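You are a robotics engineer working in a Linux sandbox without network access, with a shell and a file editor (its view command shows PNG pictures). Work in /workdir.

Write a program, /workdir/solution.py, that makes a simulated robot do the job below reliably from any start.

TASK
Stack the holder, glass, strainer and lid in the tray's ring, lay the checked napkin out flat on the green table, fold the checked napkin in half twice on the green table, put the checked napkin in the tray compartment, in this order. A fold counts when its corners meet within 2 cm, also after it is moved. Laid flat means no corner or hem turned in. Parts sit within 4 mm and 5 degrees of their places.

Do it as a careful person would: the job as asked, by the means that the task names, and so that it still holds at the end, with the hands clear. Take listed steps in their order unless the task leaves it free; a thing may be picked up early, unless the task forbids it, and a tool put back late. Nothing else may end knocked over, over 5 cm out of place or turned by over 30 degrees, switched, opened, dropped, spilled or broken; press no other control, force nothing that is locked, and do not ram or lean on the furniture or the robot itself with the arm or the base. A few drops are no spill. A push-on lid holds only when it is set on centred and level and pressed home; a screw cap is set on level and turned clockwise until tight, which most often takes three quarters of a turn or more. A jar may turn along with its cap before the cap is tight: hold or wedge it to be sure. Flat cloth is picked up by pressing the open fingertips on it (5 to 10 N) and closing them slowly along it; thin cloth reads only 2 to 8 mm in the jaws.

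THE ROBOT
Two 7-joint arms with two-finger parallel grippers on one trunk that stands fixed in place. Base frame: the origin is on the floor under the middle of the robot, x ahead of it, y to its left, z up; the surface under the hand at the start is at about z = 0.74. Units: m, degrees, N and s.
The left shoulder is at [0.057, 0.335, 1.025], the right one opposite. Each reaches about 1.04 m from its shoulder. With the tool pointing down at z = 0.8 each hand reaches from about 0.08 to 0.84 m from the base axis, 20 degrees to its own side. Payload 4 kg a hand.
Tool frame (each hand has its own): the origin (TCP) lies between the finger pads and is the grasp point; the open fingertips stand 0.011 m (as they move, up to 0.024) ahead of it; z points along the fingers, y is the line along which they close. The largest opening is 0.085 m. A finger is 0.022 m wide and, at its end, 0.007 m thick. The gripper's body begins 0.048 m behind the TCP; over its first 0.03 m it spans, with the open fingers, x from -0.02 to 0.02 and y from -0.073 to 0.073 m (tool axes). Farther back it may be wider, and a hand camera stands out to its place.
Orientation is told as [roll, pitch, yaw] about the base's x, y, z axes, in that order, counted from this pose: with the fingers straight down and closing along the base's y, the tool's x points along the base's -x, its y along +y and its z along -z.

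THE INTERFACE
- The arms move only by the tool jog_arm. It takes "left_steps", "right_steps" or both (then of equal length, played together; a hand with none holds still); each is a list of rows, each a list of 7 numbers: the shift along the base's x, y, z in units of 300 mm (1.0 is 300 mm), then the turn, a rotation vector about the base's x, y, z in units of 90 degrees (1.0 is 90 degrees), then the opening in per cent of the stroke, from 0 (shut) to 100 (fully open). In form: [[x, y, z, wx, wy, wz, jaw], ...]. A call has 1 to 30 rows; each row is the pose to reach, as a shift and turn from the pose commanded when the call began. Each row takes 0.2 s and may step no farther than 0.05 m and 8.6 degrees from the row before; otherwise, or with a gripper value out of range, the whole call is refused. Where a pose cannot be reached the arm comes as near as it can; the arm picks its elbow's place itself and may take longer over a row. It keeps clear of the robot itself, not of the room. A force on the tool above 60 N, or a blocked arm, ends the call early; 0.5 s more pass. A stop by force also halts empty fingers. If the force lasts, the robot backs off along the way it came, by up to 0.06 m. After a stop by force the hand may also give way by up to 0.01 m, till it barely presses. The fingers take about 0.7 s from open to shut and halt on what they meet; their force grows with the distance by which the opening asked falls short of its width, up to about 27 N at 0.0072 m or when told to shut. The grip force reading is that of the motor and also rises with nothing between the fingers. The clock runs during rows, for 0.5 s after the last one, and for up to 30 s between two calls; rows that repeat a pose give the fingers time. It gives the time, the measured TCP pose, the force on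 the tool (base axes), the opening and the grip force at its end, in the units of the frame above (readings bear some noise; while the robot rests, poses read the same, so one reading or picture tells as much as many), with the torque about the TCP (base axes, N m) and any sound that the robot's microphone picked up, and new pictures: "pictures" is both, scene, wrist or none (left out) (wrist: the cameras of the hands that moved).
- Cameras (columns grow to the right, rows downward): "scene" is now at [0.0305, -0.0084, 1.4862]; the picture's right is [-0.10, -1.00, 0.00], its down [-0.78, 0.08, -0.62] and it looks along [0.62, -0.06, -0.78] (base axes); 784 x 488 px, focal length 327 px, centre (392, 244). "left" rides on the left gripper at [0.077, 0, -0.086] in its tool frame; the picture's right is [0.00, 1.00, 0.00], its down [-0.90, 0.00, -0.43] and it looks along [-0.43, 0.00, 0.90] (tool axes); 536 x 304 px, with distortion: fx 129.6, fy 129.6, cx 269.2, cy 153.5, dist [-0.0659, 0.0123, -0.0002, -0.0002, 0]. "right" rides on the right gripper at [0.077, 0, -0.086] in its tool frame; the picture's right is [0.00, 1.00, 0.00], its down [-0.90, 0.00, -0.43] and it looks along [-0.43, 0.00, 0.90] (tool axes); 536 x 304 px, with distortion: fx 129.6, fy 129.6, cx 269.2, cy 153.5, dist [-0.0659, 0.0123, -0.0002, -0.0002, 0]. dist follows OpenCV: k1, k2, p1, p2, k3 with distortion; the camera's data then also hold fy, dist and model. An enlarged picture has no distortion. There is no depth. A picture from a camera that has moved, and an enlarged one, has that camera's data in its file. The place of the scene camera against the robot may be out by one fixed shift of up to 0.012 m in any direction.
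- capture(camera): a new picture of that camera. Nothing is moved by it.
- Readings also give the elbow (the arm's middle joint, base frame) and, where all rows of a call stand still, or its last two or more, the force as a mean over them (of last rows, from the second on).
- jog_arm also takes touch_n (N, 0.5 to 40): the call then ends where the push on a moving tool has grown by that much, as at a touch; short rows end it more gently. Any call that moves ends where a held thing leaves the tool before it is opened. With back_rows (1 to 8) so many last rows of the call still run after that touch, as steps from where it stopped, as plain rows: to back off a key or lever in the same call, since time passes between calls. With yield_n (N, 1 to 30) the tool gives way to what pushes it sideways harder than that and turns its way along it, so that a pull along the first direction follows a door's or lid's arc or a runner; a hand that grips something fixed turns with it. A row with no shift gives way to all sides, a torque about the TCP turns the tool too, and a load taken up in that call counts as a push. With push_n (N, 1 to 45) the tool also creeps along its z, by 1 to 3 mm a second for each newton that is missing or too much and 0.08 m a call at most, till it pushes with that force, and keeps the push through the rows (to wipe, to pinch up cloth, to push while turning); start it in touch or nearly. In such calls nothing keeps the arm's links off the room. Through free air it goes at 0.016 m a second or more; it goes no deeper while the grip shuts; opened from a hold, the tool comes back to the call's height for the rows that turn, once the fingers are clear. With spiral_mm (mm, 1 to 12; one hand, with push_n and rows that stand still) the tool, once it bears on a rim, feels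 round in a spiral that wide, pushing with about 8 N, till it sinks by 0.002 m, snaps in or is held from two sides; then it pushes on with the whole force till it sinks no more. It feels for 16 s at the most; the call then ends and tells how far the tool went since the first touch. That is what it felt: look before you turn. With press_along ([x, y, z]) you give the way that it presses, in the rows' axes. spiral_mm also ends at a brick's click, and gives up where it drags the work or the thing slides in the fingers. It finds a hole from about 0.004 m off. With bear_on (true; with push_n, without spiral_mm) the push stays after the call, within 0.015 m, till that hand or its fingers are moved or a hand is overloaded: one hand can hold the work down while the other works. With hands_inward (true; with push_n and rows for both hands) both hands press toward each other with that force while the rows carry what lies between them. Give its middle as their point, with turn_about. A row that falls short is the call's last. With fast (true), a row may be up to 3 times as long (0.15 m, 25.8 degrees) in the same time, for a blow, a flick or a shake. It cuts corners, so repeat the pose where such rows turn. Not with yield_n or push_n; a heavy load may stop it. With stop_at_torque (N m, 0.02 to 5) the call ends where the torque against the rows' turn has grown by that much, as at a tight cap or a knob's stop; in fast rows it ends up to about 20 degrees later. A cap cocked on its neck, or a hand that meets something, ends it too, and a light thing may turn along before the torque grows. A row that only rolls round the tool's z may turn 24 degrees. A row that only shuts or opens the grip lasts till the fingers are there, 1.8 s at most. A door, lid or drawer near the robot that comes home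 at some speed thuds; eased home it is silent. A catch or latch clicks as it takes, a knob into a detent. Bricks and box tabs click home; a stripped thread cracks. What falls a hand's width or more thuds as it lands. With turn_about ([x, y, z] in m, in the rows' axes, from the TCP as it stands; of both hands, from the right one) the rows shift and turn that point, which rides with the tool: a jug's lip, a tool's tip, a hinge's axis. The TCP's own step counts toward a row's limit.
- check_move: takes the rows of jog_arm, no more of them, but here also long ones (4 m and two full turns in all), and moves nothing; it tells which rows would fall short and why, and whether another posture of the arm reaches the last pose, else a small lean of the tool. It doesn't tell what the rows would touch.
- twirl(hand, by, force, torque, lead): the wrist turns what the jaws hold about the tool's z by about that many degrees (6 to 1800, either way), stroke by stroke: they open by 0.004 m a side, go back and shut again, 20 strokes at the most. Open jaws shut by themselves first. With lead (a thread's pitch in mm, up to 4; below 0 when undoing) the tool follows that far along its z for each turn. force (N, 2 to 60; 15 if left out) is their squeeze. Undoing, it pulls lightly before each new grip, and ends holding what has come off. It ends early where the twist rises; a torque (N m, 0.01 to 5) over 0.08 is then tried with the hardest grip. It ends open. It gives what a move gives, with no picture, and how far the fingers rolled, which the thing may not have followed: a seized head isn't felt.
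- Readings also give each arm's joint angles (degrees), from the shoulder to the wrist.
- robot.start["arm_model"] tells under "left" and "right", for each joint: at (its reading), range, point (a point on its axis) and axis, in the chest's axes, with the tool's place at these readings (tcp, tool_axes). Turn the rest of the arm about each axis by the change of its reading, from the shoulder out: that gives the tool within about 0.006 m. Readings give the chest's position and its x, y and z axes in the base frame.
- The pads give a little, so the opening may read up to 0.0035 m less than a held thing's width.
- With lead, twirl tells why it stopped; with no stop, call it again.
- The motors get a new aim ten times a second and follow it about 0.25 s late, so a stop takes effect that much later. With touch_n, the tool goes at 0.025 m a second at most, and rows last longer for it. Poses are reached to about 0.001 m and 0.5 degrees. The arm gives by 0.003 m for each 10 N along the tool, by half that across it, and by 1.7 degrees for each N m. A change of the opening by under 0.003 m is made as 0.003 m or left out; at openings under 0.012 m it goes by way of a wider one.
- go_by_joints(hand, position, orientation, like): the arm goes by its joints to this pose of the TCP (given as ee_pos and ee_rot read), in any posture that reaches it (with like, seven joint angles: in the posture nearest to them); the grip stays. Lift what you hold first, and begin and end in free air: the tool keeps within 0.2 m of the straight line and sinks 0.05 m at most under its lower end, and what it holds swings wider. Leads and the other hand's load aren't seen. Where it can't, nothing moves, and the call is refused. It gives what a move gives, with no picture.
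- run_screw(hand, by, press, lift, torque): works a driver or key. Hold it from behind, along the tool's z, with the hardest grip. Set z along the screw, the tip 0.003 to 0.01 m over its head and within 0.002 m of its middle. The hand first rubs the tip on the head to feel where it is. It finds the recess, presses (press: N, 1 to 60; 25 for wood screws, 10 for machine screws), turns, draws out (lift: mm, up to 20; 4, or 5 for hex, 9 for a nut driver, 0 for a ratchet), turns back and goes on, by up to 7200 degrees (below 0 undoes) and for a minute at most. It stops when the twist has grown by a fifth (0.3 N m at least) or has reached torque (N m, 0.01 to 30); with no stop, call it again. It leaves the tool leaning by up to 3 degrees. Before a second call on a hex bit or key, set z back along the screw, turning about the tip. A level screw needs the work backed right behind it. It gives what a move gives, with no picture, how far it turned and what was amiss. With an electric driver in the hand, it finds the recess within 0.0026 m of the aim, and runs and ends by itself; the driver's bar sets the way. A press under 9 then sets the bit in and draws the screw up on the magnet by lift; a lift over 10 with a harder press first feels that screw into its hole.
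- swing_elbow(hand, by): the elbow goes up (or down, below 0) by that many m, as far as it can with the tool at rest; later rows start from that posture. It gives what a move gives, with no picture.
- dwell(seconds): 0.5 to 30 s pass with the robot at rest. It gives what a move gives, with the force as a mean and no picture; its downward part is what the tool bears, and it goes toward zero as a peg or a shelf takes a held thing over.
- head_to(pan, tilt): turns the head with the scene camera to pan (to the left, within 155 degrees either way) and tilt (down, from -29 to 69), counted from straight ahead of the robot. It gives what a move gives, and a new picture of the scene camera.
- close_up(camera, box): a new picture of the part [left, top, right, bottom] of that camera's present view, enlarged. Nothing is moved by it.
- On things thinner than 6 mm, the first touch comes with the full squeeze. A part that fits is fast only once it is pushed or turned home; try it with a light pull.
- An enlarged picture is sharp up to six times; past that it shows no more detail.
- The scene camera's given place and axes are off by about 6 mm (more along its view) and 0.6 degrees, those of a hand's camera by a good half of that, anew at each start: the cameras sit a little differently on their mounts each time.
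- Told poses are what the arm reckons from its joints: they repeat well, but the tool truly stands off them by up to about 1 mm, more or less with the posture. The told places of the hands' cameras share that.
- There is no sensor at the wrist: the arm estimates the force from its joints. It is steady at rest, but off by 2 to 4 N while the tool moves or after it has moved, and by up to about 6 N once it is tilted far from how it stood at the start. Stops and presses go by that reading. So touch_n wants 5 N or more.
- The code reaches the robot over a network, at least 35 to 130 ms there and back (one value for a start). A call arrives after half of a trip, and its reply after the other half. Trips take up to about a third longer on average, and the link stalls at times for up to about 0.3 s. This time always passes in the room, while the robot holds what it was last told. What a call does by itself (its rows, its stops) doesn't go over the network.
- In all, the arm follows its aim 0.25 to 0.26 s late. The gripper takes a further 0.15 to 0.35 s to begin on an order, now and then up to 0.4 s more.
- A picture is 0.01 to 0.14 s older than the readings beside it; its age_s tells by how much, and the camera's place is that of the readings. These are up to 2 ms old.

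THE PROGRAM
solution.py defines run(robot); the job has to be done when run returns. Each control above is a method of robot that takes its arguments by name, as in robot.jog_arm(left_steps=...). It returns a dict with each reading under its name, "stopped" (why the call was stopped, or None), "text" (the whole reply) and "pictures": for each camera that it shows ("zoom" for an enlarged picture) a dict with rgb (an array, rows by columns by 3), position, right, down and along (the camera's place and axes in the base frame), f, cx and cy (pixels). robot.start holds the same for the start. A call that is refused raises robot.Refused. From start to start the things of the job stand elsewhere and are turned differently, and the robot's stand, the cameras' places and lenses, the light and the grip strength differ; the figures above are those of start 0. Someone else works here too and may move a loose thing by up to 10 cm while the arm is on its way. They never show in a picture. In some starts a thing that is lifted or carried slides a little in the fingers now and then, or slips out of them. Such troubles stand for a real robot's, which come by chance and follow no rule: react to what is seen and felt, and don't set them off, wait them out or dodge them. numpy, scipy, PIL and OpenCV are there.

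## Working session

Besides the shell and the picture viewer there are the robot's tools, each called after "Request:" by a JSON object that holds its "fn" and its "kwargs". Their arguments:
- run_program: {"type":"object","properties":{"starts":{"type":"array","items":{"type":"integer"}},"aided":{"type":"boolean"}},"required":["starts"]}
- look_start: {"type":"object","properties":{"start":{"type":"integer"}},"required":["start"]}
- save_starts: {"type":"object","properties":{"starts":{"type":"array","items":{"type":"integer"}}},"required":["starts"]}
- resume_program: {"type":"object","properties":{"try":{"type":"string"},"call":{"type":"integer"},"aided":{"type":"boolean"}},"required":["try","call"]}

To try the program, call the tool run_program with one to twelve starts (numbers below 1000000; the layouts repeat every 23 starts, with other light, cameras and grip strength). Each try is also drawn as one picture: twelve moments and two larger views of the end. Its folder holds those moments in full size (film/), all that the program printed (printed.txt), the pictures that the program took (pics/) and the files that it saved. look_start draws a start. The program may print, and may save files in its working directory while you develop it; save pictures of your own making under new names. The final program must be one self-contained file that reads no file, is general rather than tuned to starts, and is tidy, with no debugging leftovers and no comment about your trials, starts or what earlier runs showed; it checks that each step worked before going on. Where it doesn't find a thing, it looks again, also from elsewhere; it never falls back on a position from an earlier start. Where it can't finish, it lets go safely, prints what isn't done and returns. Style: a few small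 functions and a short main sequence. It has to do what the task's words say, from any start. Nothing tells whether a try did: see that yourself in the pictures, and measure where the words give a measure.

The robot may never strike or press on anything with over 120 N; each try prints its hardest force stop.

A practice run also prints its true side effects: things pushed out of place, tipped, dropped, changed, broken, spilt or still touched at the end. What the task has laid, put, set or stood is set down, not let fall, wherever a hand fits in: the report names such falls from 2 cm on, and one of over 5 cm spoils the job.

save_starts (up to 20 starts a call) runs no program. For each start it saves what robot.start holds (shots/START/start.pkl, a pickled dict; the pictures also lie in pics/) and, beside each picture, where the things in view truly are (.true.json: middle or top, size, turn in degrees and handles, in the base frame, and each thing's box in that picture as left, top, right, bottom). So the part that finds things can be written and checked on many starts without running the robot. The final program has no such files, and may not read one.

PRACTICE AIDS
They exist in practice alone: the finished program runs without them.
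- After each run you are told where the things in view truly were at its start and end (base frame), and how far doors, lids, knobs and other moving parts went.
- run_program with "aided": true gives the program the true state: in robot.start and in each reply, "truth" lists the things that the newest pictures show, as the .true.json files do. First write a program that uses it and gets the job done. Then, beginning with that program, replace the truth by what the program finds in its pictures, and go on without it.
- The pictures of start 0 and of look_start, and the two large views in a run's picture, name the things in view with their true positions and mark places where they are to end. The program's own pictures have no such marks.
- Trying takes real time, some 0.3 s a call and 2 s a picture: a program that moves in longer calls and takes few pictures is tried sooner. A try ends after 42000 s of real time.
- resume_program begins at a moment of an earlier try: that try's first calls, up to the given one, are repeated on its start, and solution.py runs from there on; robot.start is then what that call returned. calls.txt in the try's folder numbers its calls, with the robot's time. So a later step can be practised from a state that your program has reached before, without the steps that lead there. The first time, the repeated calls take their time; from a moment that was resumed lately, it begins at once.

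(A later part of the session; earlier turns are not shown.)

```bash
cd /workdir/src; cat fold.py
```

```text
# ---------------------------------------------------------------- handling the napkin

HOVER = 0.92
NEAR, FAR = (0, 1), (3, 2)
SPLAY = (14, -12)
TRAIL = 0.12
HANG = 0.175
FIRM = 15
# How hanging cloth is laid down: distance still to go, height, and share of the hands' roll.
LANDING = np.array([(0.22, HANG, 0), (0.185, 0.14, 0.3), (0.11, 0.08, 0.75), (0.04, 0.038, 1), (0, 0.023, 1)])
# How fingertips come down on a crease so that its loop falls over inward: distance still to go, and height.
SMOOTHING = ((0.014, 0.018), (0.014, 0.016), (0.006, 0.011), (0.0015, 0.006), (0, 0.003))


def parked(tray):
    """Where the hands wait, out of the scene camera's way to the right of the tray."""
    return {"left": (np.array([tray[0] - 0.1, max(0.1, tray[1]), 0.96]), tool(-255)),
            "right": (np.array([tray[0] - 0.085, min(-0.45, tray[1] - 0.54), 0.96]), tool(-255))}


def touching(point, axes, jaw, height):
    """The pose that has the fingertips' lowest edge at this height over point."""
    edge = fingertips(jaw / 100 * STROKE) * axes[:, 2] - 0.011 * np.clip(axes[2, 0] / 0.04, -1, 1) * axes[:, 0]
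    edge -= 0.007 * np.clip(axes[2, 1] / 0.1, -1, 1) * axes[:, 1]
    return level(point) + UP * height - edge, axes, jaw


def abreast(points, pitches):
    """Holds (point, axes) for two hands that stand side by side and close across the line between them."""
    way = points[1] - points[0]
    return {h: (p, within_reach(h, p + 0.045 * UP, tool(heading(way) - 180, pitch), -leftward(way)))
            for h, p, pitch in zip(HANDS, points, pitches)}


def towing(start, ahead, end):
    """Points on a smooth way from start to end, each with the heading of a napkin that trails behind it."""
    t = np.linspace(0, 1, 200)[:, None]
    lead = min(0.1, (end[1] - start[1]) / 3)
    out, bend = start + lead * ahead, np.array([end[0] - lead / 2, start[1] + lead, 0])
    points = level((1 - t) ** 3 * start + 3 * t * (1 - t) ** 2 * out + 3 * t ** 2 * (1 - t) * bend + t ** 3 * end)
    way = [(points[0], heading(ahead))]
    for before, point in zip(points, points[1:]):
        ahead = unit(point - before + TRAIL * ahead)
        if norm(point - way[-1][0]) > 0.016:
            way.append((point, heading(ahead)))
    return way + [(points[-1], heading(ahead))]


class Folder:
    """Spreads, folds and puts away the napkin with both hands."""

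    def __init__(self, arms, eyes, tray):
        self.arms, self.eyes, self.tray = arms, eyes, tray
        self.park = parked(tray)
        self.stand_back()
        self.front = table_front(eyes.look("scene"), tray)
        self.left = min(on_tray(tray, TRAY_SIZE * [i, j, 0] / 2)[1] for i in (-1, 1) for j in (-1, 1))
        self.middle = np.array([self.front + 0.21, self.left - 0.21, CLOTH])
        self.napkin = self.marks = self.pitches = None

    def tips(self, hand):
        position, axes = self.arms.pose(hand)
        return position + TIP * axes[:, 2]

    def stand_back(self):
        """Takes both hands up and out of the scene camera's way."""
        arms = self.arms
        arms.go({h: [aloft(h, self.tips(h), arms.pose(h)[1], HOVER)] for h in HANDS if self.tips(h)[2] < HOVER - 0.01})
        if not all(arms.arrived(h, *self.park[h]) for h in HANDS):
            arms.travel(self.park)

    def look(self):
        """Finds the napkin; if need be in a wider view, and with the hands farther aside."""
        for aside in (0, 0.14):
            self.park = {h: (p + [0, side * aside, 0], axes) for side, (h, (p, axes)) in zip((1, -1), self.park.items())}
            self.stand_back()
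            for half in (0.22, 0.34, 0.5):
                self.napkin = spot_napkin(self.eyes.look("scene", self.middle, half), self.middle[2])
                if self.napkin:
                    return self.napkin
        raise Trouble("the napkin is not to be seen")

    def hover(self, holds, jaw, height):
        """Brings the fingertips to this height over the holds."""
        if max(norm(level(self.tips(h) - point)) for h, (point, _) in holds.items()) > 0.08:
            self.arms.travel({h: aloft(h, *hold, HOVER) for h, hold in holds.items()}, jaw=jaw)
            self.arms.raise_elbows()
        self.arms.go({h: [touching(*hold, jaw, height)] for h, hold in holds.items()})

    def press_on(self, holds, jaw, force, creased=False):
        """Sets the fingertips on the cloth; gives the options that keep them pressed there, or None if it was moved.

        On creased cloth the right hand pins the hem before the left one flattens the crease.
        """
        self.hover(holds, jaw, 0.785)
        if not self.napkin.still_in(self.eyes.look("scene", self.napkin.centre, 0.22)):
            return None
        offset = max(0.0, *(self.arms.state[h + "_force"][2] for h in holds))
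        paths = {h: [touching(*hold, jaw, TABLE + 0.004)] for h, hold in holds.items()}
        if creased:
            (point, axes), inward = holds["left"], unit(holds["right"][0] - holds["left"][0])
            paths["left"] = [touching(point - back * inward, axes, jaw, TABLE + height) for back, height in SMOOTHING]
            paths["right"] = [touching(*holds["right"], jaw, TABLE - 0.0005)] * len(SMOOTHING)
        self.arms.go(paths, step=0.021)
        return dict(push_n=force + offset, press_along=[0, 0, -1])

    def drag(self, pair, depth, goal):
        """Presses shut fingertips on the cloth this deep inside two corners and slides them to goal(corners, k)."""
        for _ in range(3):
            corners = self.look().corners
            starts, ends = [inset(corners, k, depth) for k in pair], [goal(corners, k) for k in pair]
            yaw = np.clip(heading(starts[1] - starts[0]), -115, -65) - 180
            close = min(norm(starts[1] - starts[0]), norm(ends[1] - ends[0])) < 0.22
            holds = {}
            for h, a, b, pitch in zip(HANDS, starts, ends, (18, -12) if close else (6, -6)):
                farthest = max(a, b, key=lambda p: norm(p - SHOULDER[h]))
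                holds[h] = a, within_reach(h, farthest + 0.04 * UP, tool(yaw, pitch))
            pressing = self.press_on(holds, 0, 6)
            if pressing:
                self.arms.go({h: [()] * 3 for h in HANDS}, **pressing)
                self.arms.go({h: [(self.arms.pose(h)[0] + level(b - a),)] for h, a, b in zip(HANDS, starts, ends)},
                             step=0.015, **pressing)
                return

    def lay_flat(self):
        """Pulls the corners out into a square beside the tray. A push inward first rolls out what is tucked under."""
        deep, wide = SIDE + 0.015, SIDE + 0.004
        square = np.array([[0, 0, 0], [0, -wide, 0], [deep, -wide, 0], [deep, 0, 0]]) + [self.front + 0.025, self.left - 0.038, CLOTH]
        self.drag(NEAR, 0.02, lambda corners, k: inset(square, k, 0.02))
        for pair in (FAR, NEAR, FAR, NEAR, FAR):
            self.drag(pair, 0.045, lambda corners, k: inset(corners, k, 0.07))
            self.drag(pair, 0.02, lambda corners, k: inset(square, k, 0.02))
            if self.look().flat():
                self.marks = self.napkin.middle_mark(1), self.napkin.middle_mark(0)
                return
        raise Trouble("the napkin does not lie flat")

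    def pinch(self, holds, jaw, toward=np.zeros(3), creased=False):
        """Gathers a ridge of cloth in each hand; tells whether all hold some. The hands can follow one finger."""
        arms = self.arms
        pressing = self.press_on(holds, jaw, 8, creased)
        if not pressing:
            return False
        for stage in ((jaw, *range(jaw, 25, -8), 26), (18, 18)):
            paths = {h: [] for h in holds}
            for h, (_, axes) in holds.items():
                tip = arms.pose(h)[0] + axes[:, 2] * fingertips(arms.jaw[h] / 100 * STROKE)
                for k, narrower in enumerate(stage):
                    # A row without a shift would wait for the fingers.
                    nudge = 0.001 * level(axes[:, 0]) * (k % 2 == 0)
                    follow = toward * (arms.jaw[h] - narrower) / 200 * STROKE
                    paths[h].append((tip + nudge + follow - axes[:, 2] * fingertips(narrower / 100 * STROKE), axes, narrower))
            with suppress(Slipped):
                arms.go(paths, **pressing)
        with suppress(Slipped):
            arms.go({h: [(arms.pose(h)[0] + 0.003 * UP,), (None, None, 0)] for h in holds})
        for _ in range(3):
            with suppress(Slipped):
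                arms.go({h: [(None, None, 4), (None, None, 0)] for h in holds if arms.state[h + "_gripper_force"] < FIRM})
        if min(arms.width(h) for h in holds) > 0.0008:
            return True
        self.let_go(np.zeros(3), holds)
        return False

    def swing(self, stations, pull=0.0):
        """Carries the held edge through stations of (middle, height, heading, left roll, right roll)."""
        half = (norm(level(self.tips("right") - self.tips("left"))) + pull) / 2
        paths = {h: [] for h in HANDS}
        for middle, height, way, *rolls in stations:
            for h, side, pitch, roll in zip(HANDS, (-1, 1), self.pitches, rolls):
                axes = turn(towards(way), roll) @ tool(way - 180, pitch)
                paths[h].append(aloft(h, middle + side * half * towards(way), axes, TABLE + height))
        if not self.arms.follow(paths, 0.035):
            raise Trouble("the hands cannot carry the napkin all the way")

    def held_edge(self):
        left, right = self.tips("left"), self.tips("right")
        return (left + right) / 2, heading(right - left)

    def let_go(self, ahead, hands=HANDS):
        """Opens the fingers, keeping the one over the cloth where it is, and draws them off."""
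        paths = {}
        for hand in hands:
            position, axes = self.arms.pose(hand)
            paths[hand] = [(position + ahead * jaw / 200 * STROKE + 0.001 * k * UP, None, jaw) for k, jaw in enumerate((15, 30, 30, 30), 1)]
            paths[hand].append(aloft(hand, self.tips(hand) + 0.04 * ahead, axes, self.tips(hand)[2] + 0.035))
        self.arms.go(paths)

    def sight(self, ends, mark, jaw):
        """Measures both ends of a fold line with the hands' cameras; None if the cloth does not end there."""
        way = unit(ends[1] - ends[0])
        self.hover(abreast([end - 0.035 * way for end in ends], SPLAY), jaw, 0.81)
        found = []
        for hand, end, inward in zip(HANDS, ends, (way, -way)):
            view = self.eyes.look(hand, end + 0.015 * inward, 0.05)
            found.append(cloth_edge(view, end + leftward(way) * way_to_mark(view, end, leftward(way), inward, mark), inward))
        return None if any(end is None for end in found) else found

    def take_across(self, ends, mark, insets, pitches, jaw, creased=False):
        """Pinches both ends of a fold line and lifts them until the two halves hang; tells whether that worked."""
        ends = self.sight(ends, mark, jaw)
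        if ends is None:
            return False
        way = unit(ends[1] - ends[0])
        if not self.pinch(abreast((ends[0] + insets[0] * way, ends[1] - insets[1] * way), pitches), jaw, creased=creased):
            return False
        self.pitches = pitches
        middle, way = self.held_edge()
        self.swing([(middle, height, way, 0, 0) for height in (0.03, HANG)], pull=0.003)
        return True

    def lay_down(self, end, way, ahead, first, last):
        """Trails the hanging cloth onto the table while the hands roll over, so that it leaves the fingers nearly straight."""
        self.swing([(end - back * ahead, height, way, *np.add(first, share * np.subtract(last, first)))
                    for back, height, share in LANDING])
        self.let_go(ahead)

    def check_size(self, share, what):
        if abs(self.look().share / share - 1) > 0.12:
            raise Trouble(f"{what} has not come out even")

    def fold_once(self):
        """Lifts the middle line and lays the hanging halves down with the crease towards the tray.

        The half that comes to lie below is left a little longer, so that the next pinch takes both layers.
        """
        for _ in range(3):
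            mark = self.marks[0] - 0.0025 / CHECK
            left, right = self.napkin.halfway(3, -mark), self.napkin.halfway(1, mark)
            if self.take_across(self.napkin.span(left, unit(right - left)), mark, (0.006, 0.022), (14, 14), 42):
                break
            self.lay_flat()
        else:
            raise Trouble("the fingers do not get hold of the napkin")
        middle, way = self.held_edge()
        end = np.array([self.front + 0.02 + SIDE / 2, min(self.left - 0.13, -0.19), TABLE])
        self.swing([((middle + end - LANDING[0, 0] * towards(90)) / 2, HANG, way / 2, -25, -5)])
        self.lay_down(end, 0, towards(90), (-45, -10), (-52, -43))
        self.check_size(1 / 2, "the first fold")

    def fold_again(self):
        """Lifts the middle of the folded strip and lays its halves down with the crease towards the robot."""
        for _ in range(3):
            napkin, mark = self.napkin, self.marks[1]
            ends = napkin.span(napkin.halfway(1, mark), -leftward(unit(napkin.corners[3] - napkin.corners[0])))
            if self.take_across(ends, mark, (0.004, 0.0055), SPLAY, 50, creased=True):
                break
            self.look()
        else:
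            raise Trouble("the fingers do not get hold of the napkin")
        self.lay_down(np.array([0.56, self.held_edge()[0][1], TABLE]), -90, towards(180), (25, 25), (43, 43))
        self.check_size(1 / 4, "the second fold")

    def scoop(self, ahead):
        """Takes the middle of the crease that faces about this way with the left hand; gives the way it truly faces."""
        for _ in range(3):
            corners = self.napkin.corners
            ahead = max(-leftward(unit(np.roll(corners, -1, 0) - corners)), key=lambda outward: outward @ ahead)
            edge, axes = self.napkin.span(self.napkin.centre, ahead)[1], tool(heading(ahead) + 90)
            axes = within_reach("left", edge + 0.04 * UP, axes, ahead)
            self.hover({"left": (edge, axes)}, 50, 0.81)
            edge = cloth_edge(self.eyes.look("left", edge, 0.05), edge, -ahead)
            if edge is not None and self.pinch({"left": (edge + 0.003 * ahead, axes)}, 50, -ahead):
                return ahead
            self.look()
        raise Trouble("the fingers do not get hold of the folded napkin")

    def tow(self, ahead):
        """Draws the napkin over the table and the tray's rim. It stays low, as its halves would shift if it hung."""
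        end = on_tray(self.tray, COMPARTMENT + [-0.018, 0.068, 0])
        places = [self.left - 0.12, self.left - 0.07, self.left - 0.03, self.left + 0.05, end[1] - 0.04, end[1]]
        path = []
        for k, (point, way) in enumerate(towing(self.tips("left"), ahead, end)):
            axes = turn(towards(way + 90), np.interp(k, [0, 2, 9], [0, 10, 20])) @ tool(way + 90)
            path.append(aloft("left", point, axes, TABLE + np.interp(point[1], places, [0.012, 0.04, 0.06, 0.06, 0.035, 0.018])))
        if not self.arms.follow({"left": path}, 0.03):
            raise Trouble("the hand cannot draw the napkin all the way")
        self.let_go(towards(90), ["left"])

    def put_away(self):
        ahead = towards(180)
        for _ in range(3):
            try:
                self.tow(self.scoop(ahead))
                break
            except Slipped:
                ahead = towards(yaw_of(self.arms.pose("left")[1]) - 90)
                self.let_go(ahead, ["left"])
                self.look()
        self.middle = on_tray(self.tray, COMPARTMENT + 0.012 * UP)
        self.park["left"] = self.middle + [-0.05, 0.3, 0.22], tool(-255)
        corners = (self.look().corners - self.middle) @ turn(UP, self.tray[2])
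        if (np.abs(corners) > COMPARTMENT_SIZE / 2).any() or abs(4 * self.napkin.share - 1) > 0.2:
            raise Trouble("the napkin does not lie folded in the compartment")
```

```bash
cd /workdir/src; cat core.py napkin.py main.py
```

```text
from collections import namedtuple
from contextlib import suppress
from itertools import cycle, product

import cv2
import numpy as np
from scipy.ndimage import gaussian_filter1d
from scipy.optimize import least_squares
from scipy.spatial.transform import Rotation

HANDS = ("left", "right")
UP = np.array([0.0, 0.0, 1.0])
TABLE = 0.74
STROKE = 0.085
WRIST = 0.3095
SHOULDER = {"left": np.array([0.057, 0.335, 1.025]), "right": np.array([0.057, -0.335, 1.025])}
FINGERS_DOWN = np.diag([-1.0, 1.0, -1.0])


class Trouble(Exception):
    """A step did not work out."""


class Slipped(Trouble):
    """What a hand held has left it."""


# ---------------------------------------------------------------- geometry

def norm(v):
    return np.linalg.norm(v, axis=-1)


def unit(v):
    v = np.asarray(v, float)
    return v / (norm(v)[..., None] + 1e-12)


def level(v):
    return np.asarray(v, float) * [1, 1, 0]


def heading(v):
    return np.degrees(np.arctan2(v[1], v[0]))


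def towards(degrees):
    return np.array([np.cos(np.radians(degrees)), np.sin(np.radians(degrees)), 0.0])


def leftward(way):
    return np.cross(UP, way)


def turn(axis, degrees):
    return Rotation.from_rotvec(unit(axis) * np.radians(degrees)).as_matrix()


def angle(a, b):
    return np.degrees(np.arccos(np.clip(unit(a) @ unit(b), -1, 1)))


def tool(yaw, pitch=0.0):
    """Tool axes: fingers down, turned by yaw, leaning to the camera's side by pitch."""
    return turn(UP, yaw) @ FINGERS_DOWN @ turn([0, 1, 0], pitch)


def bearing(hand, point):
    return heading(point - SHOULDER[hand])


def wrap(degrees):
    return (degrees + 180) % 360 - 180


def align(a, b):
    """The smallest turn that takes direction a to direction b."""
    return turn(np.cross(a, b), angle(a, b))


def yaw_of(axes):
    return heading(-(align(axes[:, 2], -UP) @ axes)[:, 0])


def twist(hand, position, axes):
    """About how far the last joint stands from the middle of its range."""
    return wrap(bearing(hand, position) - 180 - yaw_of(axes))


def stretch(hand, position, axes):
    """Distance from shoulder to wrist."""
    return norm(position - WRIST * axes[:, 2] - SHOULDER[hand])


def reachable(hand, position, axes):
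    return 0.255 < stretch(hand, position, axes) < 0.712 and abs(twist(hand, position, axes)) < 150


def fingertips(width):
    """How far the fingertips stand ahead of the TCP at this opening."""
    return 0.0245 - 0.0135 * (width / STROKE) ** 2.2


TIP = fingertips(0)


def within_reach(hand, tip, axes, hinge=None):
    """These axes, leaning from or to the shoulder as far as it takes to get the shut fingertips to tip."""
    hinge = -leftward(level(tip - SHOULDER[hand])) if hinge is None else hinge
    for lean in sorted(range(-20, 56), key=abs):
        leaning = turn(hinge, lean) @ axes
        if 0.275 < stretch(hand, tip - TIP * leaning[:, 2], leaning) < 0.703:
            return leaning
    return axes


def aloft(hand, point, axes, height):
    """The pose that has the fingertips at this height over point."""
    tip = level(point) + UP * height
    axes = within_reach(hand, tip, axes)
    return tip - TIP * axes[:, 2], axes


# ---------------------------------------------------------------- arms

class Arms:
    """Moves the hands along straight lines and keeps the newest readings."""

    def __init__(self, robot):
        self.robot = robot
        self.state = robot.start
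        self.jaw = {h: min(100.0, 100 * self.width(h) / STROKE) for h in HANDS}

    def pose(self, hand):
        axes = Rotation.from_euler("xyz", self.state[hand + "_ee_rot"], degrees=True).as_matrix()
        return np.array(self.state[hand + "_ee_pos"], float), axes @ FINGERS_DOWN

    def width(self, hand):
        return self.state[hand + "_gripper_width"]

    def wait(self, seconds):
        self.state = self.robot.dwell(seconds=seconds)

    def rows(self, paths, step, swing):
        """Cuts paths of (position, axes, jaw) into rows; None keeps a value."""
        now = {h: (*self.pose(h), self.jaw[h]) for h in paths}
        rows = {h: [] for h in paths}
        for points in zip(*paths.values()):
            goal = {h: [old if new is None else new for old, new in zip(now[h], (*p, None, None, None))]
                    for h, p in zip(paths, points)}
            spin = {h: Rotation.from_matrix(goal[h][1] @ now[h][1].T).as_rotvec() for h in paths}
            need = max(max(norm(goal[h][0] - now[h][0]) / step, np.degrees(norm(spin[h])) / swing) for h in paths)
            count = max(1, int(np.ceil(need - 1e-6)))
            for h in paths:
                (p, axes, jaw), (p1, _, jaw1) = now[h], goal[h]
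                rows[h] += [(p + t * (p1 - p), Rotation.from_rotvec(t * spin[h]).as_matrix() @ axes, jaw + t * (jaw1 - jaw))
                            for t in np.arange(1, count + 1) / count]
            now = goal
        return rows

    def go(self, paths, step=0.045, swing=8.0, **options):
        """Plays the paths of one or both hands together; tells why it stopped early, if it did."""
        rows = self.rows(paths, step, swing)
        while any(rows.values()):
            steps = {}
            for h in rows:
                p0, axes0 = self.pose(h)
                steps[h] = np.array([[*(p - p0) / 0.3, *Rotation.from_matrix(axes @ axes0.T).as_rotvec() / (np.pi / 2),
                                      np.clip(jaw, 0, 100)] for p, axes, jaw in rows[h][:30]])
            count = min(int(np.cumprod(norm(s[:, 3:6]) < 1.75).sum()) for s in steps.values())
            self.state = self.robot.jog_arm(**{h + "_steps": s[:count].tolist() for h, s in steps.items()}, **options)
            for h in rows:
                self.jaw[h] = rows[h][count - 1][2]
                rows[h] = rows[h][count:]
            if "left the tool" in (self.state["stopped"] or ""):
                raise Slipped("what the hand held has slipped out")
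            if self.state["stopped"] or "out of reach" in self.state["text"]:
                return self.state["stopped"] or "out of reach"
        return None

    def follow(self, paths, step):
        """Plays paths to their end, passing over rows that fall short; tells whether the hands got there."""
        rows = self.rows(paths, step, 8.0)
        while self.go(rows):
            nearest = sum(norm([row[0] for row in rows[h]] - self.pose(h)[0]) for h in rows).argmin()
            rows = {h: rows[h][nearest + 1:] for h in rows}
        return all(norm(self.pose(h)[0] - paths[h][-1][0]) < 0.02 for h in paths)

    def raise_elbows(self):
        """Sets elbows upright that have sunk towards the other arm."""
        for hand, side in zip(HANDS, (1, -1)):
            position, axes = self.pose(hand)
            outward = side * leftward(unit(level(position - WRIST * axes[:, 2] - SHOULDER[hand])))
            if (self.state[hand + "_elbow"] - SHOULDER[hand]) @ outward < -0.05:
                with suppress(self.robot.Refused):
                    self.state = self.robot.swing_elbow(hand=hand, by=0.3)

    def move(self, hand, position=None, axes=None, jaw=None, **options):
        return self.go({hand: [(position, axes, jaw)]}, **options)

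    def arrived(self, hand, position, axes):
        p, now = self.pose(hand)
        return norm(p - position) < 0.005 and Rotation.from_matrix(axes @ now.T).magnitude() < 0.05

    def route(self, hand, position, axes, jaw):
        """A straight path that turns the hand the way round that its last joint allows."""
        p0, axes0 = self.pose(hand)
        joint = self.state[hand + "_joint angles"][6] * (1 if hand == "left" else -1)
        twist0 = joint + wrap(twist(hand, p0, axes0) - joint)
        spin = wrap(bearing(hand, position) - bearing(hand, p0)) - twist(hand, position, axes) + twist0
        lean0, lean1 = (Rotation.from_matrix(align(-UP, a[:, 2])).as_rotvec() for a in (axes0, axes))
        count = int(max(norm(position - p0) / 0.044, (abs(spin) + np.degrees(norm(lean1 - lean0))) / 7.9)) + 1
        return [(p0 + t * (position - p0),
                 Rotation.from_rotvec(lean0 + t * (lean1 - lean0)).as_matrix() @ tool(yaw_of(axes0) + t * spin), jaw)
                for t in np.arange(1, count + 1) / count]

    def travel(self, goals, jaw=None):
        """Takes hands through free air to their (position, axes)."""
        paths = {h: self.route(h, *goal, jaw) for h, goal in goals.items()}
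        count = max(map(len, paths.values()))
        self.go({h: path + path[-1:] * (count - len(path)) for h, path in paths.items()})
        for hand, (position, axes) in goals.items():
            if not self.arrived(hand, position, axes):
                self.go({hand: self.route(hand, position, axes, jaw)})
            if not self.arrived(hand, position, axes):
                self.change_posture(hand, position, axes)

    def change_posture(self, hand, position, axes):
        side = 1 if hand == "left" else -1
        like = [-side * bearing(hand, position), 35, 0, 80, 0, 65, side * twist(hand, position, axes)]
        orientation = Rotation.from_matrix(axes @ FINGERS_DOWN).as_euler("xyz", degrees=True)
        try:
            self.state = self.robot.go_by_joints(hand=hand, position=position.tolist(),
                                                 orientation=orientation.tolist(), like=[float(q) for q in like])
        except self.robot.Refused:
            raise Trouble(f"the {hand} hand cannot get where it is needed") from None


# ---------------------------------------------------------------- seeing the napkin

SIDE = 0.314
CHECK = 0.0291
OFF_MIDDLE = 0.19
CLOTH = TABLE + 0.001


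class Napkin:
    """The napkin's outline, with its corners in the order near left, near right, far right, far left.

    Places on the cloth are counted in checks, with whole numbers on the red stripes.
    """

    def __init__(self, view, outline):
        self.view, self.outline = view, outline
        self.share = cv2.contourArea(np.float32(outline[:, :2])) / SIDE ** 2
        hull = outline[cv2.convexHull(np.float32(outline[:, :2]), returnPoints=False)[:, 0]]
        quads = [widest_quad(hull, start) for start in range(0, 90, 15)]
        corners = max(quads, key=lambda quad: cv2.contourArea(np.float32(quad[:, :2])))
        self.centre = corners.mean(0)
        diagonals = np.array([towards(135 + 90 * k) for k in range(4)])
        self.corners = max((np.roll(corners, k, 0) for k in range(4)),
                           key=lambda c: (unit(c - self.centre) * diagonals).sum() - 8 * max(0, 0.24 - norm(c[1] - c[2])))

    def span(self, point, way):
        """Where the line through point along way enters and leaves the cloth."""
        near = self.outline[np.abs((self.outline - point) @ leftward(way)) < 0.012]
        along = (near - point) @ way
        middle = (along.min() + along.max()) / 2
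        return point + way * np.median(along[along < middle]), point + way * np.median(along[along >= middle])

    def ruler(self, k):
        """Points along the side from corner k, and the count of checks at each."""
        a, b = self.corners[k], self.corners[(k + 1) % 4]
        way, t = unit(b - a), np.arange(0, norm(b - a), 0.001)
        points = a + t[:, None] * way
        red = stripes(self.view, points, leftward(way))
        wave = (red - red.mean()) * np.exp(-2j * np.pi * t / CHECK) * np.clip(np.minimum(t, t[-1] - t) / 0.008, 0, 1)
        return points, t / CHECK + np.unwrap(np.angle(gaussian_filter1d(wave, 20, mode="constant"))) / (2 * np.pi)

    def middle_mark(self, k):
        """Where the middle of this side and of the opposite one falls: a little before or behind a stripe."""
        marks = [sign * self.ruler(side)[1][[0, -1]].mean() for sign, side in ((1, k), (-1, (k + 2) % 4))]
        return np.copysign(OFF_MIDDLE, np.sin(2 * np.pi * np.array(marks)).sum())

    def halfway(self, k, mark):
        """The point near the middle of the side from corner k where the checks show this mark."""
        points, checks = self.ruler(k)
        return points[np.abs(checks - mark - np.round(checks[[0, -1]].mean() - mark)).argmin()]

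    def sharpness(self, k):
        """How far corner k stands out from the hems beside it; a corner that is turned in is blunt."""
        near = self.outline[np.abs(norm(self.outline - self.corners[k]) - 0.014) < 0.002] - self.corners[k]
        inward = unit(inset(self.corners, k, 1) - self.corners[k])
        sides = [near[near @ leftward(inward) * sign > 0] @ inward for sign in (1, -1)]
        return np.mean([side.mean() if len(side) else 0 for side in sides])

    def flat(self):
        """Whether the whole area, all the checks along each hem and four sharp corners show."""
        return self.share > 0.955 and all(np.ptp(self.ruler(k)[1]) > 10.4 and self.sharpness(k) > 0.0072 for k in range(4))

    def still_in(self, view):
        """Whether a newer view shows no table where the cloth was."""
        inside = self.outline + 0.007 * unit(self.centre - self.outline)
        return np.mean(redness(view.sample(view.project(inside))) < 0.1) < 0.07


def inset(corners, k, depth):
    return corners[k] + depth * (unit(corners[(k + 1) % 4] - corners[k]) + unit(corners[k - 1] - corners[k]))


def widest_quad(hull, start):
    """Four points of the hull, anticlockwise, that enclose as much as any near them."""
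    quad = np.array([hull[(hull @ towards(start + 90 * k)).argmax()] for k in range(4)])
    for k in list(range(4)) * 3:
        quad[k] = hull[(hull @ leftward(quad[k - 1] - quad[(k + 1) % 4])).argmax()]
    return quad


def spot_napkin(view, z=CLOTH):
    """The patch of red checks, if all of it is in view."""
    red = redness(view.image)
    cloth = cv2.morphologyEx(np.uint8((red > 0.17) & (blueness(view.image) > -0.14)), cv2.MORPH_OPEN, np.ones((5, 5)))
    checks = np.uint8((red > 0.75) & (cloth > 0))
    count, labels = cv2.connectedComponents(cloth)
    votes = np.bincount(labels[checks > 0], minlength=count)
    if votes.max() < 150:
        return None
    patch = np.uint8(labels == votes.argmax())
    pixels = max(cv2.findContours(patch, cv2.RETR_EXTERNAL, cv2.CHAIN_APPROX_NONE)[0], key=len)[:, 0]
    outline = view.onto(pixels, z)
    unchecked = cv2.distanceTransform(1 - checks, cv2.DIST_L2, 3)[patch > 0].max() / view.scale(outline[0])
    if pixels.min() < 2 or (pixels.max(0) > np.array(patch.shape[::-1]) - 3).any() or unchecked > 0.05:
        return None
    return Napkin(view, outline)


def stripes(view, points, aside):
    """How red the cloth is beside each point, over the width of one check."""
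    band = points[:, None] + np.arange(0.01, 0.01 + CHECK, 0.002)[:, None] * aside
    return np.nan_to_num(redness(view.sample(view.project(band)))).mean(1)


def way_to_mark(view, point, way, aside, mark):
    """How far it is along way from point to the nearest place where the checks show this mark."""
    t = np.arange(-1, 1, 0.02)
    wave = stripes(view, point + CHECK * t[:, None] * way, aside) * (1 + np.cos(np.pi * t))
    return CHECK * np.angle((wave * np.exp(2j * np.pi * (t + mark))).sum()) / (2 * np.pi)


def cloth_edge(view, point, inward):
    """Where the cloth begins on the line through point; None if that is not near."""
    t = np.arange(-0.016, 0.0161, 0.0005)
    band = point + t[:, None, None] * inward + np.linspace(-0.018, 0.018, 13)[:, None] * leftward(inward)
    red = redness(view.sample(view.project(band)))
    table = np.median(red[:4])
    covered = (red > table + 0.13).mean(1)
    if not abs(table) < 0.12 or covered[:4].mean() > 0.2 or covered[-4:].mean() < 0.8:
        return None
    return point + inward * (t[-1] - 0.0005 * covered.sum())


def table_front(view, tray):
    """The x of the table's near edge to the right of the tray."""
    grid = plan_grid(0.002, TABLE, (0.15, tray[1] - 0.5), (tray[0], tray[1] - 0.15))
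    green = np.abs(redness(view.sample(view.project(grid)))) < 0.12
    solid = cv2.erode(np.uint8(green), np.ones((9, 1)), anchor=(0, 0)).mean(1) > 0.3
    return grid[solid.argmax(), 0, 0]


# ---------------------------------------------------------------- the job

def let_go_safely(arms):
    """Sets down whatever the hands hold and lifts them clear."""
    holding = [h for h in HANDS if arms.jaw[h] < 1 and arms.width(h) > 0.0008]
    with suppress(Slipped):
        arms.go({h: [(level(arms.pose(h)[0]) + UP * (TABLE + 0.03),)] for h in holding}, step=0.005, touch_n=6)
    arms.go({h: [(None, None, min(100, 100 * (arms.width(h) + 0.02) / STROKE))] for h in holding})
    arms.go({h: [(arms.pose(h)[0] + UP * max(0, 0.96 - arms.pose(h)[0][2]),)] for h in HANDS})


def steps(arms, eyes):
    """Does the job, pausing after each of its steps."""
    stacker = Stacker(arms, eyes, survey(arms, eyes))
    yield stacker.build()
    folder = Folder(arms, eyes, stacker.tray)
    yield folder.lay_flat()
    yield folder.fold_once()
    yield folder.fold_again()
    yield folder.put_away()
    yield stacker.check()


def run(robot):
    arms = Arms(robot)
    left_to_do = ["the stack", "laying the napkin flat", "the first fold", "the second fold", "putting the napkin away",
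                  "the last check of the stack"]
    try:
        for _ in steps(arms, Eyes(robot, arms)):
            left_to_do.pop(0)
        print("The job is done.")
    except (Trouble, robot.Refused) as trouble:
        print(f"Stopped: {trouble}. Not done: {', '.join(left_to_do)}.")
        let_go_safely(arms)
```

```bash
cd /workdir/src; cat dbg.py lay.py xe.py xc.py rs.sh tb.py tb1.py sheet.py mk.sh
```

```text
import pickle, time, traceback
def truth(r): return {t['name']:t for t in r.get('truth',[])}
def show(a,h,tag=''):
    l=a.state; print(f"{l['time_s']} {tag} {h} p={l[h+'_ee_pos']} r={l[h+'_ee_rot']} F={l[h+'_force']} w={l[h+'_gripper_width']} g={l[h+'_gripper_force']}")
def pack(pic):
    d={k:v for k,v in pic.items() if k!='rgb'}; d['png']=cv2.imencode('.png',pic['rgb'])[1]; return d
np.set_printoptions(precision=4,suppress=True,linewidth=170)
NAMES={'holder':'glass holder','glass':'tea glass','strainer':'tea strainer','lid':'strainer lid','ring':'tea tray'}
LOG={'pics':[],'notes':[]}; TRUTH={}; G={}
def now(): return G['arms'].state['time_s']
def spy(robot):
    orig=robot.close_up
    class R:
        def __getattr__(s,k): return getattr(robot,k)
        def close_up(s,**kw):
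            r=orig(**kw); d=pack(r['pictures']['zoom']); d.update(cam=kw['camera'],box=kw['box'],truth=truth(r),t=now()); LOG['pics'].append(d); TRUTH.update(truth(r)); return r
        def jog_arm(s,**kw):
            r=robot.jog_arm(**kw)
            if r['stopped'] and 'touch_n' not in kw: print(r['time_s'],'  STOP',r['stopped'][:160])
            for x in r['text'].split('\n'):
                if 'reach' in x or 'sound' in x.lower() or 'left the' in x: print(r['time_s'],'  !',x[:160])
            return r
        def swing_elbow(s,**kw):
            e=G['arms'].state[kw['hand']+'_elbow']; r=robot.swing_elbow(**kw); print(now(),'  elbow',kw['hand'],np.round(e,2),np.round(r[kw['hand']+'_elbow'],2)); return r
        def go_by_joints(s,**kw): print(now(),'  BY JOINTS',kw['hand']); return robot.go_by_joints(**kw)
    TRUTH.update(truth(robot.start)); LOG['truth0']=dict(TRUTH); LOG['start']={k:pack(v) for k,v in robot.start['pictures'].items()}
    return R()
def hook(owner,name,after=None,before=None):
    get,put=(owner.__getitem__,owner.__setitem__) if isinstance(owner,dict) else (lambda k:getattr(owner,k),lambda k,v:setattr(owner,k,v))
    f=get(name)
    def g(*a,**k):
        if before: before(*a,**k)
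        r=f(*a,**k)
        if after:
            try: after(r,*a,**k)
            except Exception: traceback.print_exc()
        return r
    put(name,g)
def note(tag,part,ref=None):
    t=TRUTH.get(NAMES[part.shape.name])
    LOG['notes'].append(dict(tag=tag,name=part.shape.name,n=len(LOG['pics']),foot=part.foot,axis=part.axis,truth=t,pose=G['arms'].pose('left'),ref=ref))
    print(f"{now()} {tag} {part.shape.name} mid {part.middle} tilt {angle(part.axis,UP):.1f} sc {part.score:.2f}",'' if part.handle is None else 'h %.0f'%heading(part.handle),'' if ref is None else f'off {np.round((part.foot-ref)*1000,1)}','| true',t and (t.get('centre'),t.get('tilt'),t.get('yaw')))
def dump():
    LOG.update(fix=G['eyes'].fix,green=G['eyes'].green)
    if 'f' in G: LOG.update(tray=G['f'].tray,marks=G['f'].marks)
    pickle.dump(LOG,open('log.pkl','wb'))
def corners():
    t=TRUTH.get('checked napkin')
    if not t: return None,''
    c=np.array(t['own_corners']); return c,f"true {c.tolist()} sides {np.round(norm(c-np.roll(c,-1,0))*1000)} diag {np.round(norm(c[:2]-c[2:])*1000)} top {t['top_z']} open {t['lies_open']}"
def seen(n,f):
    c,txt=corners(); LOG['notes'].append(dict(tag='look',name='napkin',n=len(LOG['pics']),corners=n.corners,truth=TRUTH.get('checked napkin')))
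    e='' if c is None or n.share<0.53 else np.round([(q-c[norm(c-q).argmin()])[:2]*1000 for q in n.corners]).astype(int).tolist()
    print(f"{now()} look {txt}\n      seen {np.round(n.corners[:,:2],3).tolist() if c is None or n.share<0.53 else ''} share {n.share:.3f} err {e} checks {[round(float(np.ptp(n.ruler(k)[1])),2) for k in range(4)]} sharp {[round(float(n.sharpness(k))*1000,1) for k in range(4)]}")
def peek(f,tag):
    f.eyes.look('scene',f.middle+[0,0.05,0.04],0.25); c,txt=corners()
    LOG['notes'].append(dict(tag=tag,name='napkin',n=len(LOG['pics']),corners=None,truth=TRUTH.get('checked napkin'))); print(now(),tag,txt); return c
def pinched(r,f,holds,*a,**k):
    A=f.arms; hs=list(holds); way=unit(holds['right'][0]-holds['left'][0]) if len(hs)==2 else towards(-90)
    print(now(),'pinch',r,[(A.width(h),A.state[h+'_gripper_force'],A.state[h+'_force'][2]) for h in hs],'drift',[round(float((f.tips(h)-holds[h][0])@leftward(way))*1000,1) for h in hs])
    c=peek(f,'pinched')
    if c is not None: print('      along',np.round((c-f.tips('left'))@leftward(way)*1000).tolist())
    if len(hs)==1: rel('scooped')
def rel(tag):
    c,_=corners()
    if c is None: return
    d=lambda a,b:np.round((c[a]-c[b])*1000).astype(int).tolist()
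    print(f'>> {tag}: c3-c0 {d(3,0)} c2-c1 {d(2,1)} c1-c0 {d(1,0)} c2-c0 {d(2,0)} max {round(max(norm(a-b) for a in c for b in c)*1000)}')
def sighted(r,f,ends,mark,*a):
    print(now(),'sight',mark,'shift',None if r is None else [np.round((a-b)[:2]*1000,1).tolist() for a,b in zip(r,ends)],'ends',None if r is None else np.round(r,4)[:,:2].tolist())
    if r is not None and norm(r[0]-r[1])<0.2:
        v=G['view']; w=unit(r[0]-r[1]); hem=f.marks[0]-5.34
        s=[way_to_mark(v,r[1]+0.045*w,w,sg*leftward(w),hem+0.045/CHECK) for sg in (1,-1)]; print('      stagger',np.round(np.array(s)*1000,1))
def swung(r,f,stations,**k):
    if k.get('pull') and len(stations)>1: peek(f,'hang'); rel('hang'); print('      grips',[(f.arms.width(h),f.arms.state[h+'_gripper_force']) for h in HANDS])
def watch(arms,tray):
    st=Sighting(Shape('s',[(34,0),(34,132)],[(1,1)],(1,1),[(0,1)]*3,clear=True),on_tray(tray,RING_PLACE),UP); rows=arms.rows
    def spied(paths,step,swing):
        r=rows(paths,step,swing)
        for h in r:
            g=min(st.gap(hand_points(p,a,j/100*STROKE)) for p,a,j in r[h])
            if g<0.028: print(f'{now()}   NEAR stack {h} {g:.3f}')
        return r
    arms.rows=spied
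def hooks():
    g=globals()
    hook(Arms,'__init__',lambda r,a,*_:G.update(arms=a)); hook(Eyes,'__init__',lambda r,e,*_:G.update(eyes=e))
    hook(Eyes,'look',lambda r,*a:G.update(view=r))
    hook(g,'survey',lambda r,a,e:print(now(),'tray',r,{k:np.round(v*1000,1).tolist() for k,v in e.fix.items()},(TRUTH.get('tea tray') or {}).get('centre')))
    hook(g,'fit_tray',lambda r,v,k=None:G.setdefault('trays',[]).append(r and np.round(r[0]*[1000,1000,1],1).tolist()))
    hook(Stacker,'build',lambda r,s:print('trays',G['trays']))
    hook(g,'measure',lambda r,p,*a:note('measure',r,p.foot)); hook(g,'spot',lambda r,*a:note('spot',r))
    hook(Stacker,'pick',lambda r,s,p,h,a:show(s.arms,'left',('picked' if r else 'MISSED')+(' top' if h is p.shape.hold else ' WAIST')))
    hook(Stacker,'lower',lambda r,s,p:show(s.arms,'left','lowered' if r else 'NOT HOME'))
    hook(Stacker,'seated',lambda r,s,sh,*a:print(now(),'seated',sh.name,r,'real',round(time.time()-G['t0'])))
    hook(Folder,'__init__',lambda r,f,a,e,t:(G.update(f=f),watch(a,t),print('front',f.front,'left',f.left)))
    hook(Folder,'look',seen); hook(Folder,'pinch',pinched); hook(Folder,'sight',sighted); hook(Folder,'swing',swung)
    hook(Folder,'press_on',lambda r,*a:r or print(now(),'MOVED'))
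    for k in ('lay_flat','fold_once','fold_again','put_away'): hook(Folder,k,lambda r,f,k=k:(print(now(),'==',k,'done; real',round(time.time()-G['t0'])),k=='lay_flat' or rel(k)))
def resume(robot,run):
    import glob
    o=pickle.load(open(glob.glob(f'/workdir/runs/{run}*/log.pkl')[0],'rb'))
    st=dict(robot.dwell(seconds=0.5)); st['pictures']={c:robot.capture(camera=c)['pictures'][c] for c in CAMERAS}
    robot.start=st; arms=Arms(robot); eyes=Eyes(robot,arms); eyes.fix=o['fix']; eyes.green=o['green']
    return arms,eyes,o
job=run
def run(robot):
    G['t0']=time.time(); robot=spy(robot); hooks()
    try: dev(robot)
    except Trouble as e: print('TROUBLE',e)
    finally: dump(); print('real',time.time()-G['t0'])
def dev(robot): job(robot)
def folder(robot,run,look=True):
    arms,eyes,o=resume(robot,run); sb=Folder.stand_back; Folder.stand_back=lambda s:None
    tf=table_front; globals()['table_front']=lambda v,t:round((t[0]-0.205)/0.025)*0.025-0.002
    f=Folder(arms,eyes,o['tray']); Folder.stand_back=sb; f.marks=o['marks']
    if look: f.look()
    return f

import builtins
def print(*a,**k):
    t=' '.join(map(str,a)); open('full.txt','a').write(t+'\n')
    if G.get('quiet',True) and (' true [' in t or '| true' in t or t.startswith(('front','      along'))) and not t.startswith('>>'): return
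    builtins.print(t)
def variant():
    import glob
    done=''.join(open(p).read() for p in glob.glob('/workdir/runs/0[3-9]*/printed.txt')+glob.glob('/workdir/runs/[1-9]*/printed.txt'))
    for k,v in V.items():
        if f'VARIANT {k} ' not in done: print('VARIANT',k,v); return v
    raise Trouble('no variant left')
def stage(f,tag,wrist=False):
    peek(f,tag); c,_=corners(); L,R=f.tips('left'),f.tips('right'); w=unit(level(R-L)); n=leftward(w)
    if c is None: return
    d=lambda a,b:np.round(np.array([(c[a]-c[b])@w,(c[a]-c[b])@n,c[a][2]-c[b][2]])*1000).astype(int).tolist()
    lean=[[round(float(np.degrees(np.arcsin(f.arms.pose(h)[1][:,2]@u)))) for u in (w,n)] for h in HANDS]
    print(f">> {tag}: c3-c0 {d(3,0)} c2-c1 {d(2,1)} back {np.round((L-c)@n*1000).astype(int).tolist()} z {np.round((c[:,2]-TABLE)*1000).astype(int).tolist()} lean {lean}")
    if wrist:
        for h in HANDS: f.eyes.look(h)
LAYOUTS=np.array([[0.632,-0.328],[0.562,-0.107],[0.634,-0.294],[0.639,-0.208],[0.623,-0.239],[0.629,-0.196],[0.642,-0.208],[0.581,-0.125],[0.64,-0.091],[0.666,-0.23],[0.713,-0.197],[0.706,-0.291],[0.677,-0.258],[0.675,-0.157],[0.684,-0.291],[0.603,-0.328],[0.626,-0.146],[0.685,-0.264],[0.634,-0.264],[0.518,-0.161],[0.615,-0.303],[0.604,-0.194],[0.597,-0.297]])
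def layout(): return int(norm(LAYOUTS-LOG['truth0']['checked napkin']['centre'][:2]).argmin())
def print(*a,**k):
    t=' '.join(map(str,a)); open('full.txt','a').write(t+'\n')
    if t.startswith(('TROUBLE','Stopped','The job')): builtins.print(t[:200])
def packet(f,tag,way,look=True):
    if look: peek(f,tag)
    c,_=corners(); a=-towards(way); s=leftward(a)
    d=[[int(round(1000*(c[k]-c[0])@u)) for k in (3,2,1)] for u in (a,s)]
    print(f'## {tag} along {d[0]} lat {d[1]} max {round(max(norm(p-q) for p in c for q in c)*1000)}')
def cloth_only(robot):
    arms=Arms(robot); eyes=Eyes(robot,arms); st=Stacker(arms,eyes,survey(arms,eyes)); st.find_ring(); st.rise()
    return Folder(arms,eyes,st.tray)
def dev(robot):
    L=layout(); k=[7,8,9,12,2,1,13,3,14,15,16,18].index(L)
    v=dict(bias=[-1.2,0][k%2],arc=k//2%2); print('## layout',L,v)
    f=cloth_only(robot); f.lay_flat(); m=f.marks; f.marks=m[0]+(2.5+v['bias'])/1000/CHECK,m[1]; f.fold_once(); f.marks=m
    pi,ta=f.pinch,f.take_across
    def p3(holds,*a,**k):
        r=pi(holds,*a,**k)
        if len(holds)==1: packet(f,'scooped',180,False)
        return r
    f.pinch=p3
    if not v['arc']: f.take_across=lambda e,m,i,p,j,creased:ta(e,m,(0.004,0.004),p,j)
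    try: f.fold_again()
    finally: packet(f,'fold2',180,False)
    try: f.put_away()
    finally: packet(f,'final',85,False)
def dev(robot):
    arms=Arms(robot); eyes=Eyes(robot,arms); st=Stacker(arms,eyes,survey(arms,eyes)); st.find_ring(); st.rise()
    f=Folder(arms,eyes,st.tray); f.lay_flat(); f.fold_once(); f.fold_again(); f.put_away()
#!/bin/sh
cd /workdir/runs; for d in $1*; do echo "$d $(grep -E '^## layout' $d/full.txt | cut -c4-) f1 $(grep '>> fold_once' $d/full.txt | cut -c15- | sed 's/c1-c0.*//') w $(grep -E ' pinch ' $d/full.txt | sed 's/^[0-9.]* pinch //; s/drift.*//; s/(0\.00\([0-9]*\), \([0-9]*\)[^)]*)/\1@\2/g; s/True //' | tr -d '\n')"; echo "      $(grep -E '^## (fold2|final)|TROUBLE|^Stopped' $d/full.txt | cut -c1-90 | sed 's/^## //' | tr '\n' '|')"; done
import glob,re,sys,numpy as np
np.set_printoptions(linewidth=200)
def vecs(l): return np.array([eval(x) for x in re.findall(r'\[[^\[\]]*\]',l)])
def load(d):
    L=open(d+'/full.txt').read().split('\n'); o={}
    i=[k for k,l in enumerate(L) if l.startswith('>> fold_once')]
    if not i: return None
    o['f1']=vecs(L[i[0]]); rest=L[i[0]:]
    g=lambda p:[l for l in rest if p in l]
    if not g('>> hang') or not g('>> fold_again'): return None
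    o['hang']=vecs(g('>> hang')[-1]); o['f2']=vecs(g('>> fold_again')[0])
    o['w']=[round(x[0]*1e4) for x in eval(g('grips')[-1].split('grips')[1])]; o['g']=round(max(x[1] for x in eval(g('grips')[-1].split('grips')[1])))
    o['pin']=eval(g('      along')[0].split('along')[1]); o['top']=re.search(r'top ([\d.]+)',g('pinched true')[0]).group(1)
    o['top1']=re.search(r'top ([\d.]+)',[l for l in L[:i[0]] if 'look true' in l][-1]).group(1)
    fin=g('>> put_away') or g('## final'); o['fin']=fin[0].split('max')[1] if fin else '-'
    return o
if __name__=='__main__':
    for p in sys.argv[1:]:
        for d in sorted(glob.glob(f'/workdir/runs/{p}*')):
            o=load(d)
            if o: print(d[14:].replace('start',''),'f1y',o['f1'][:2,1],'top',o['top1'],o['top'],'w',o['w'],o['g'],'pin',np.int0(o['pin']) if 0 else [int(x) for x in o['pin']],'hang dz',o['hang'][:2,2],'dy',o['hang'][:2,1],'sep',o['hang'][2,0],'f2 al',o['f2'][:2,0],o['f2'][2,0],'fin',o['fin'])
import glob,re,sys,numpy as np
from tb import vecs
for p in sys.argv[1:]:
    for d in sorted(glob.glob(f'/workdir/runs/{p}*')):
        L=open(d+'/full.txt').read().split('\n'); i=[k for k,l in enumerate(L) if l.startswith('>> fold_once')]
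        if not i: continue
        A=L[:i[0]+1]; g=lambda p:[l for l in A if p in l][-1]
        h=vecs(g('>> hang')); f=vecs(A[-1]); pin=eval(g('      along').split('along')[1])
        front=re.search(r'front ([\d.]+) left (\S+)',g('front ')).groups()
        lay=[l for l in L if l.startswith('## layout')]
        print(d[14:].replace('start',''),'fr %.3f %.2f'%tuple(map(float,front)),'drift',g(' pinch ').split('drift')[1],'pin',int(-pin[0]-pin[3]),int(-pin[1]-pin[2]),'ptop',re.search(r'top ([\d.]+)',g('pinched true')).group(1),'g',round(eval(g('grips').split('grips')[1])[0][1]),'hang',h[0],h[1],'f1',f[0,:2],f[1,:2],'top',re.search(r'top ([\d.]+)',g('look true')).group(1), lay[0][10:] if lay and '-v' in sys.argv else '')
exec(open('lg.py').read())
def sheet(runs,t0=0,t1=1e9,cols=3,size=(520,325),crop=0.12,cams=CAMERAS):
    ims=[]
    for r in runs:
        P=loadlog(r)['pics']; last=None
        for p in P:
            if t0<p['t']<t1 and p['cam'] in cams and (p['cam'],p['t'])!=last:
                im=unpack(p)['rgb']; h,w=im.shape[:2]; last=p['cam'],p['t']
                if p['cam']=='scene': im=im[int(h*crop):int(h*(1-crop)),int(w*crop):int(w*(1-crop))]
                im=cv2.resize(im,size,interpolation=cv2.INTER_AREA); cv2.putText(im,f"{r} {p['t']}",(5,18),0,0.6,(255,255,255),2); ims.append(im)
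    mont(ims,cols,'/tmp/a.png',size); print(len(ims))
def shots(r,ts,crop=0.1,size=(480,400)):
    o=loadlog(r); out=[]
    for p in o['pics']:
        if any(abs(p['t']-t)<0.35 for t in ts):
            im=unpack(p)['rgb']; h,w=im.shape[:2]; im=cv2.resize(im[int(h*crop):int(h*(1-crop)),int(w*crop):int(w*(1-crop))],size,interpolation=cv2.INTER_AREA); cv2.putText(im,f"{r} {p['cam']} {p['t']}",(5,18),0,0.6,(255,255,255),2); out.append(im)
    return out
#!/bin/sh
cd /workdir/src; cat "$@" > ../solution.py; python3 -c "import ast;ast.parse(open('/workdir/solution.py').read())"
```

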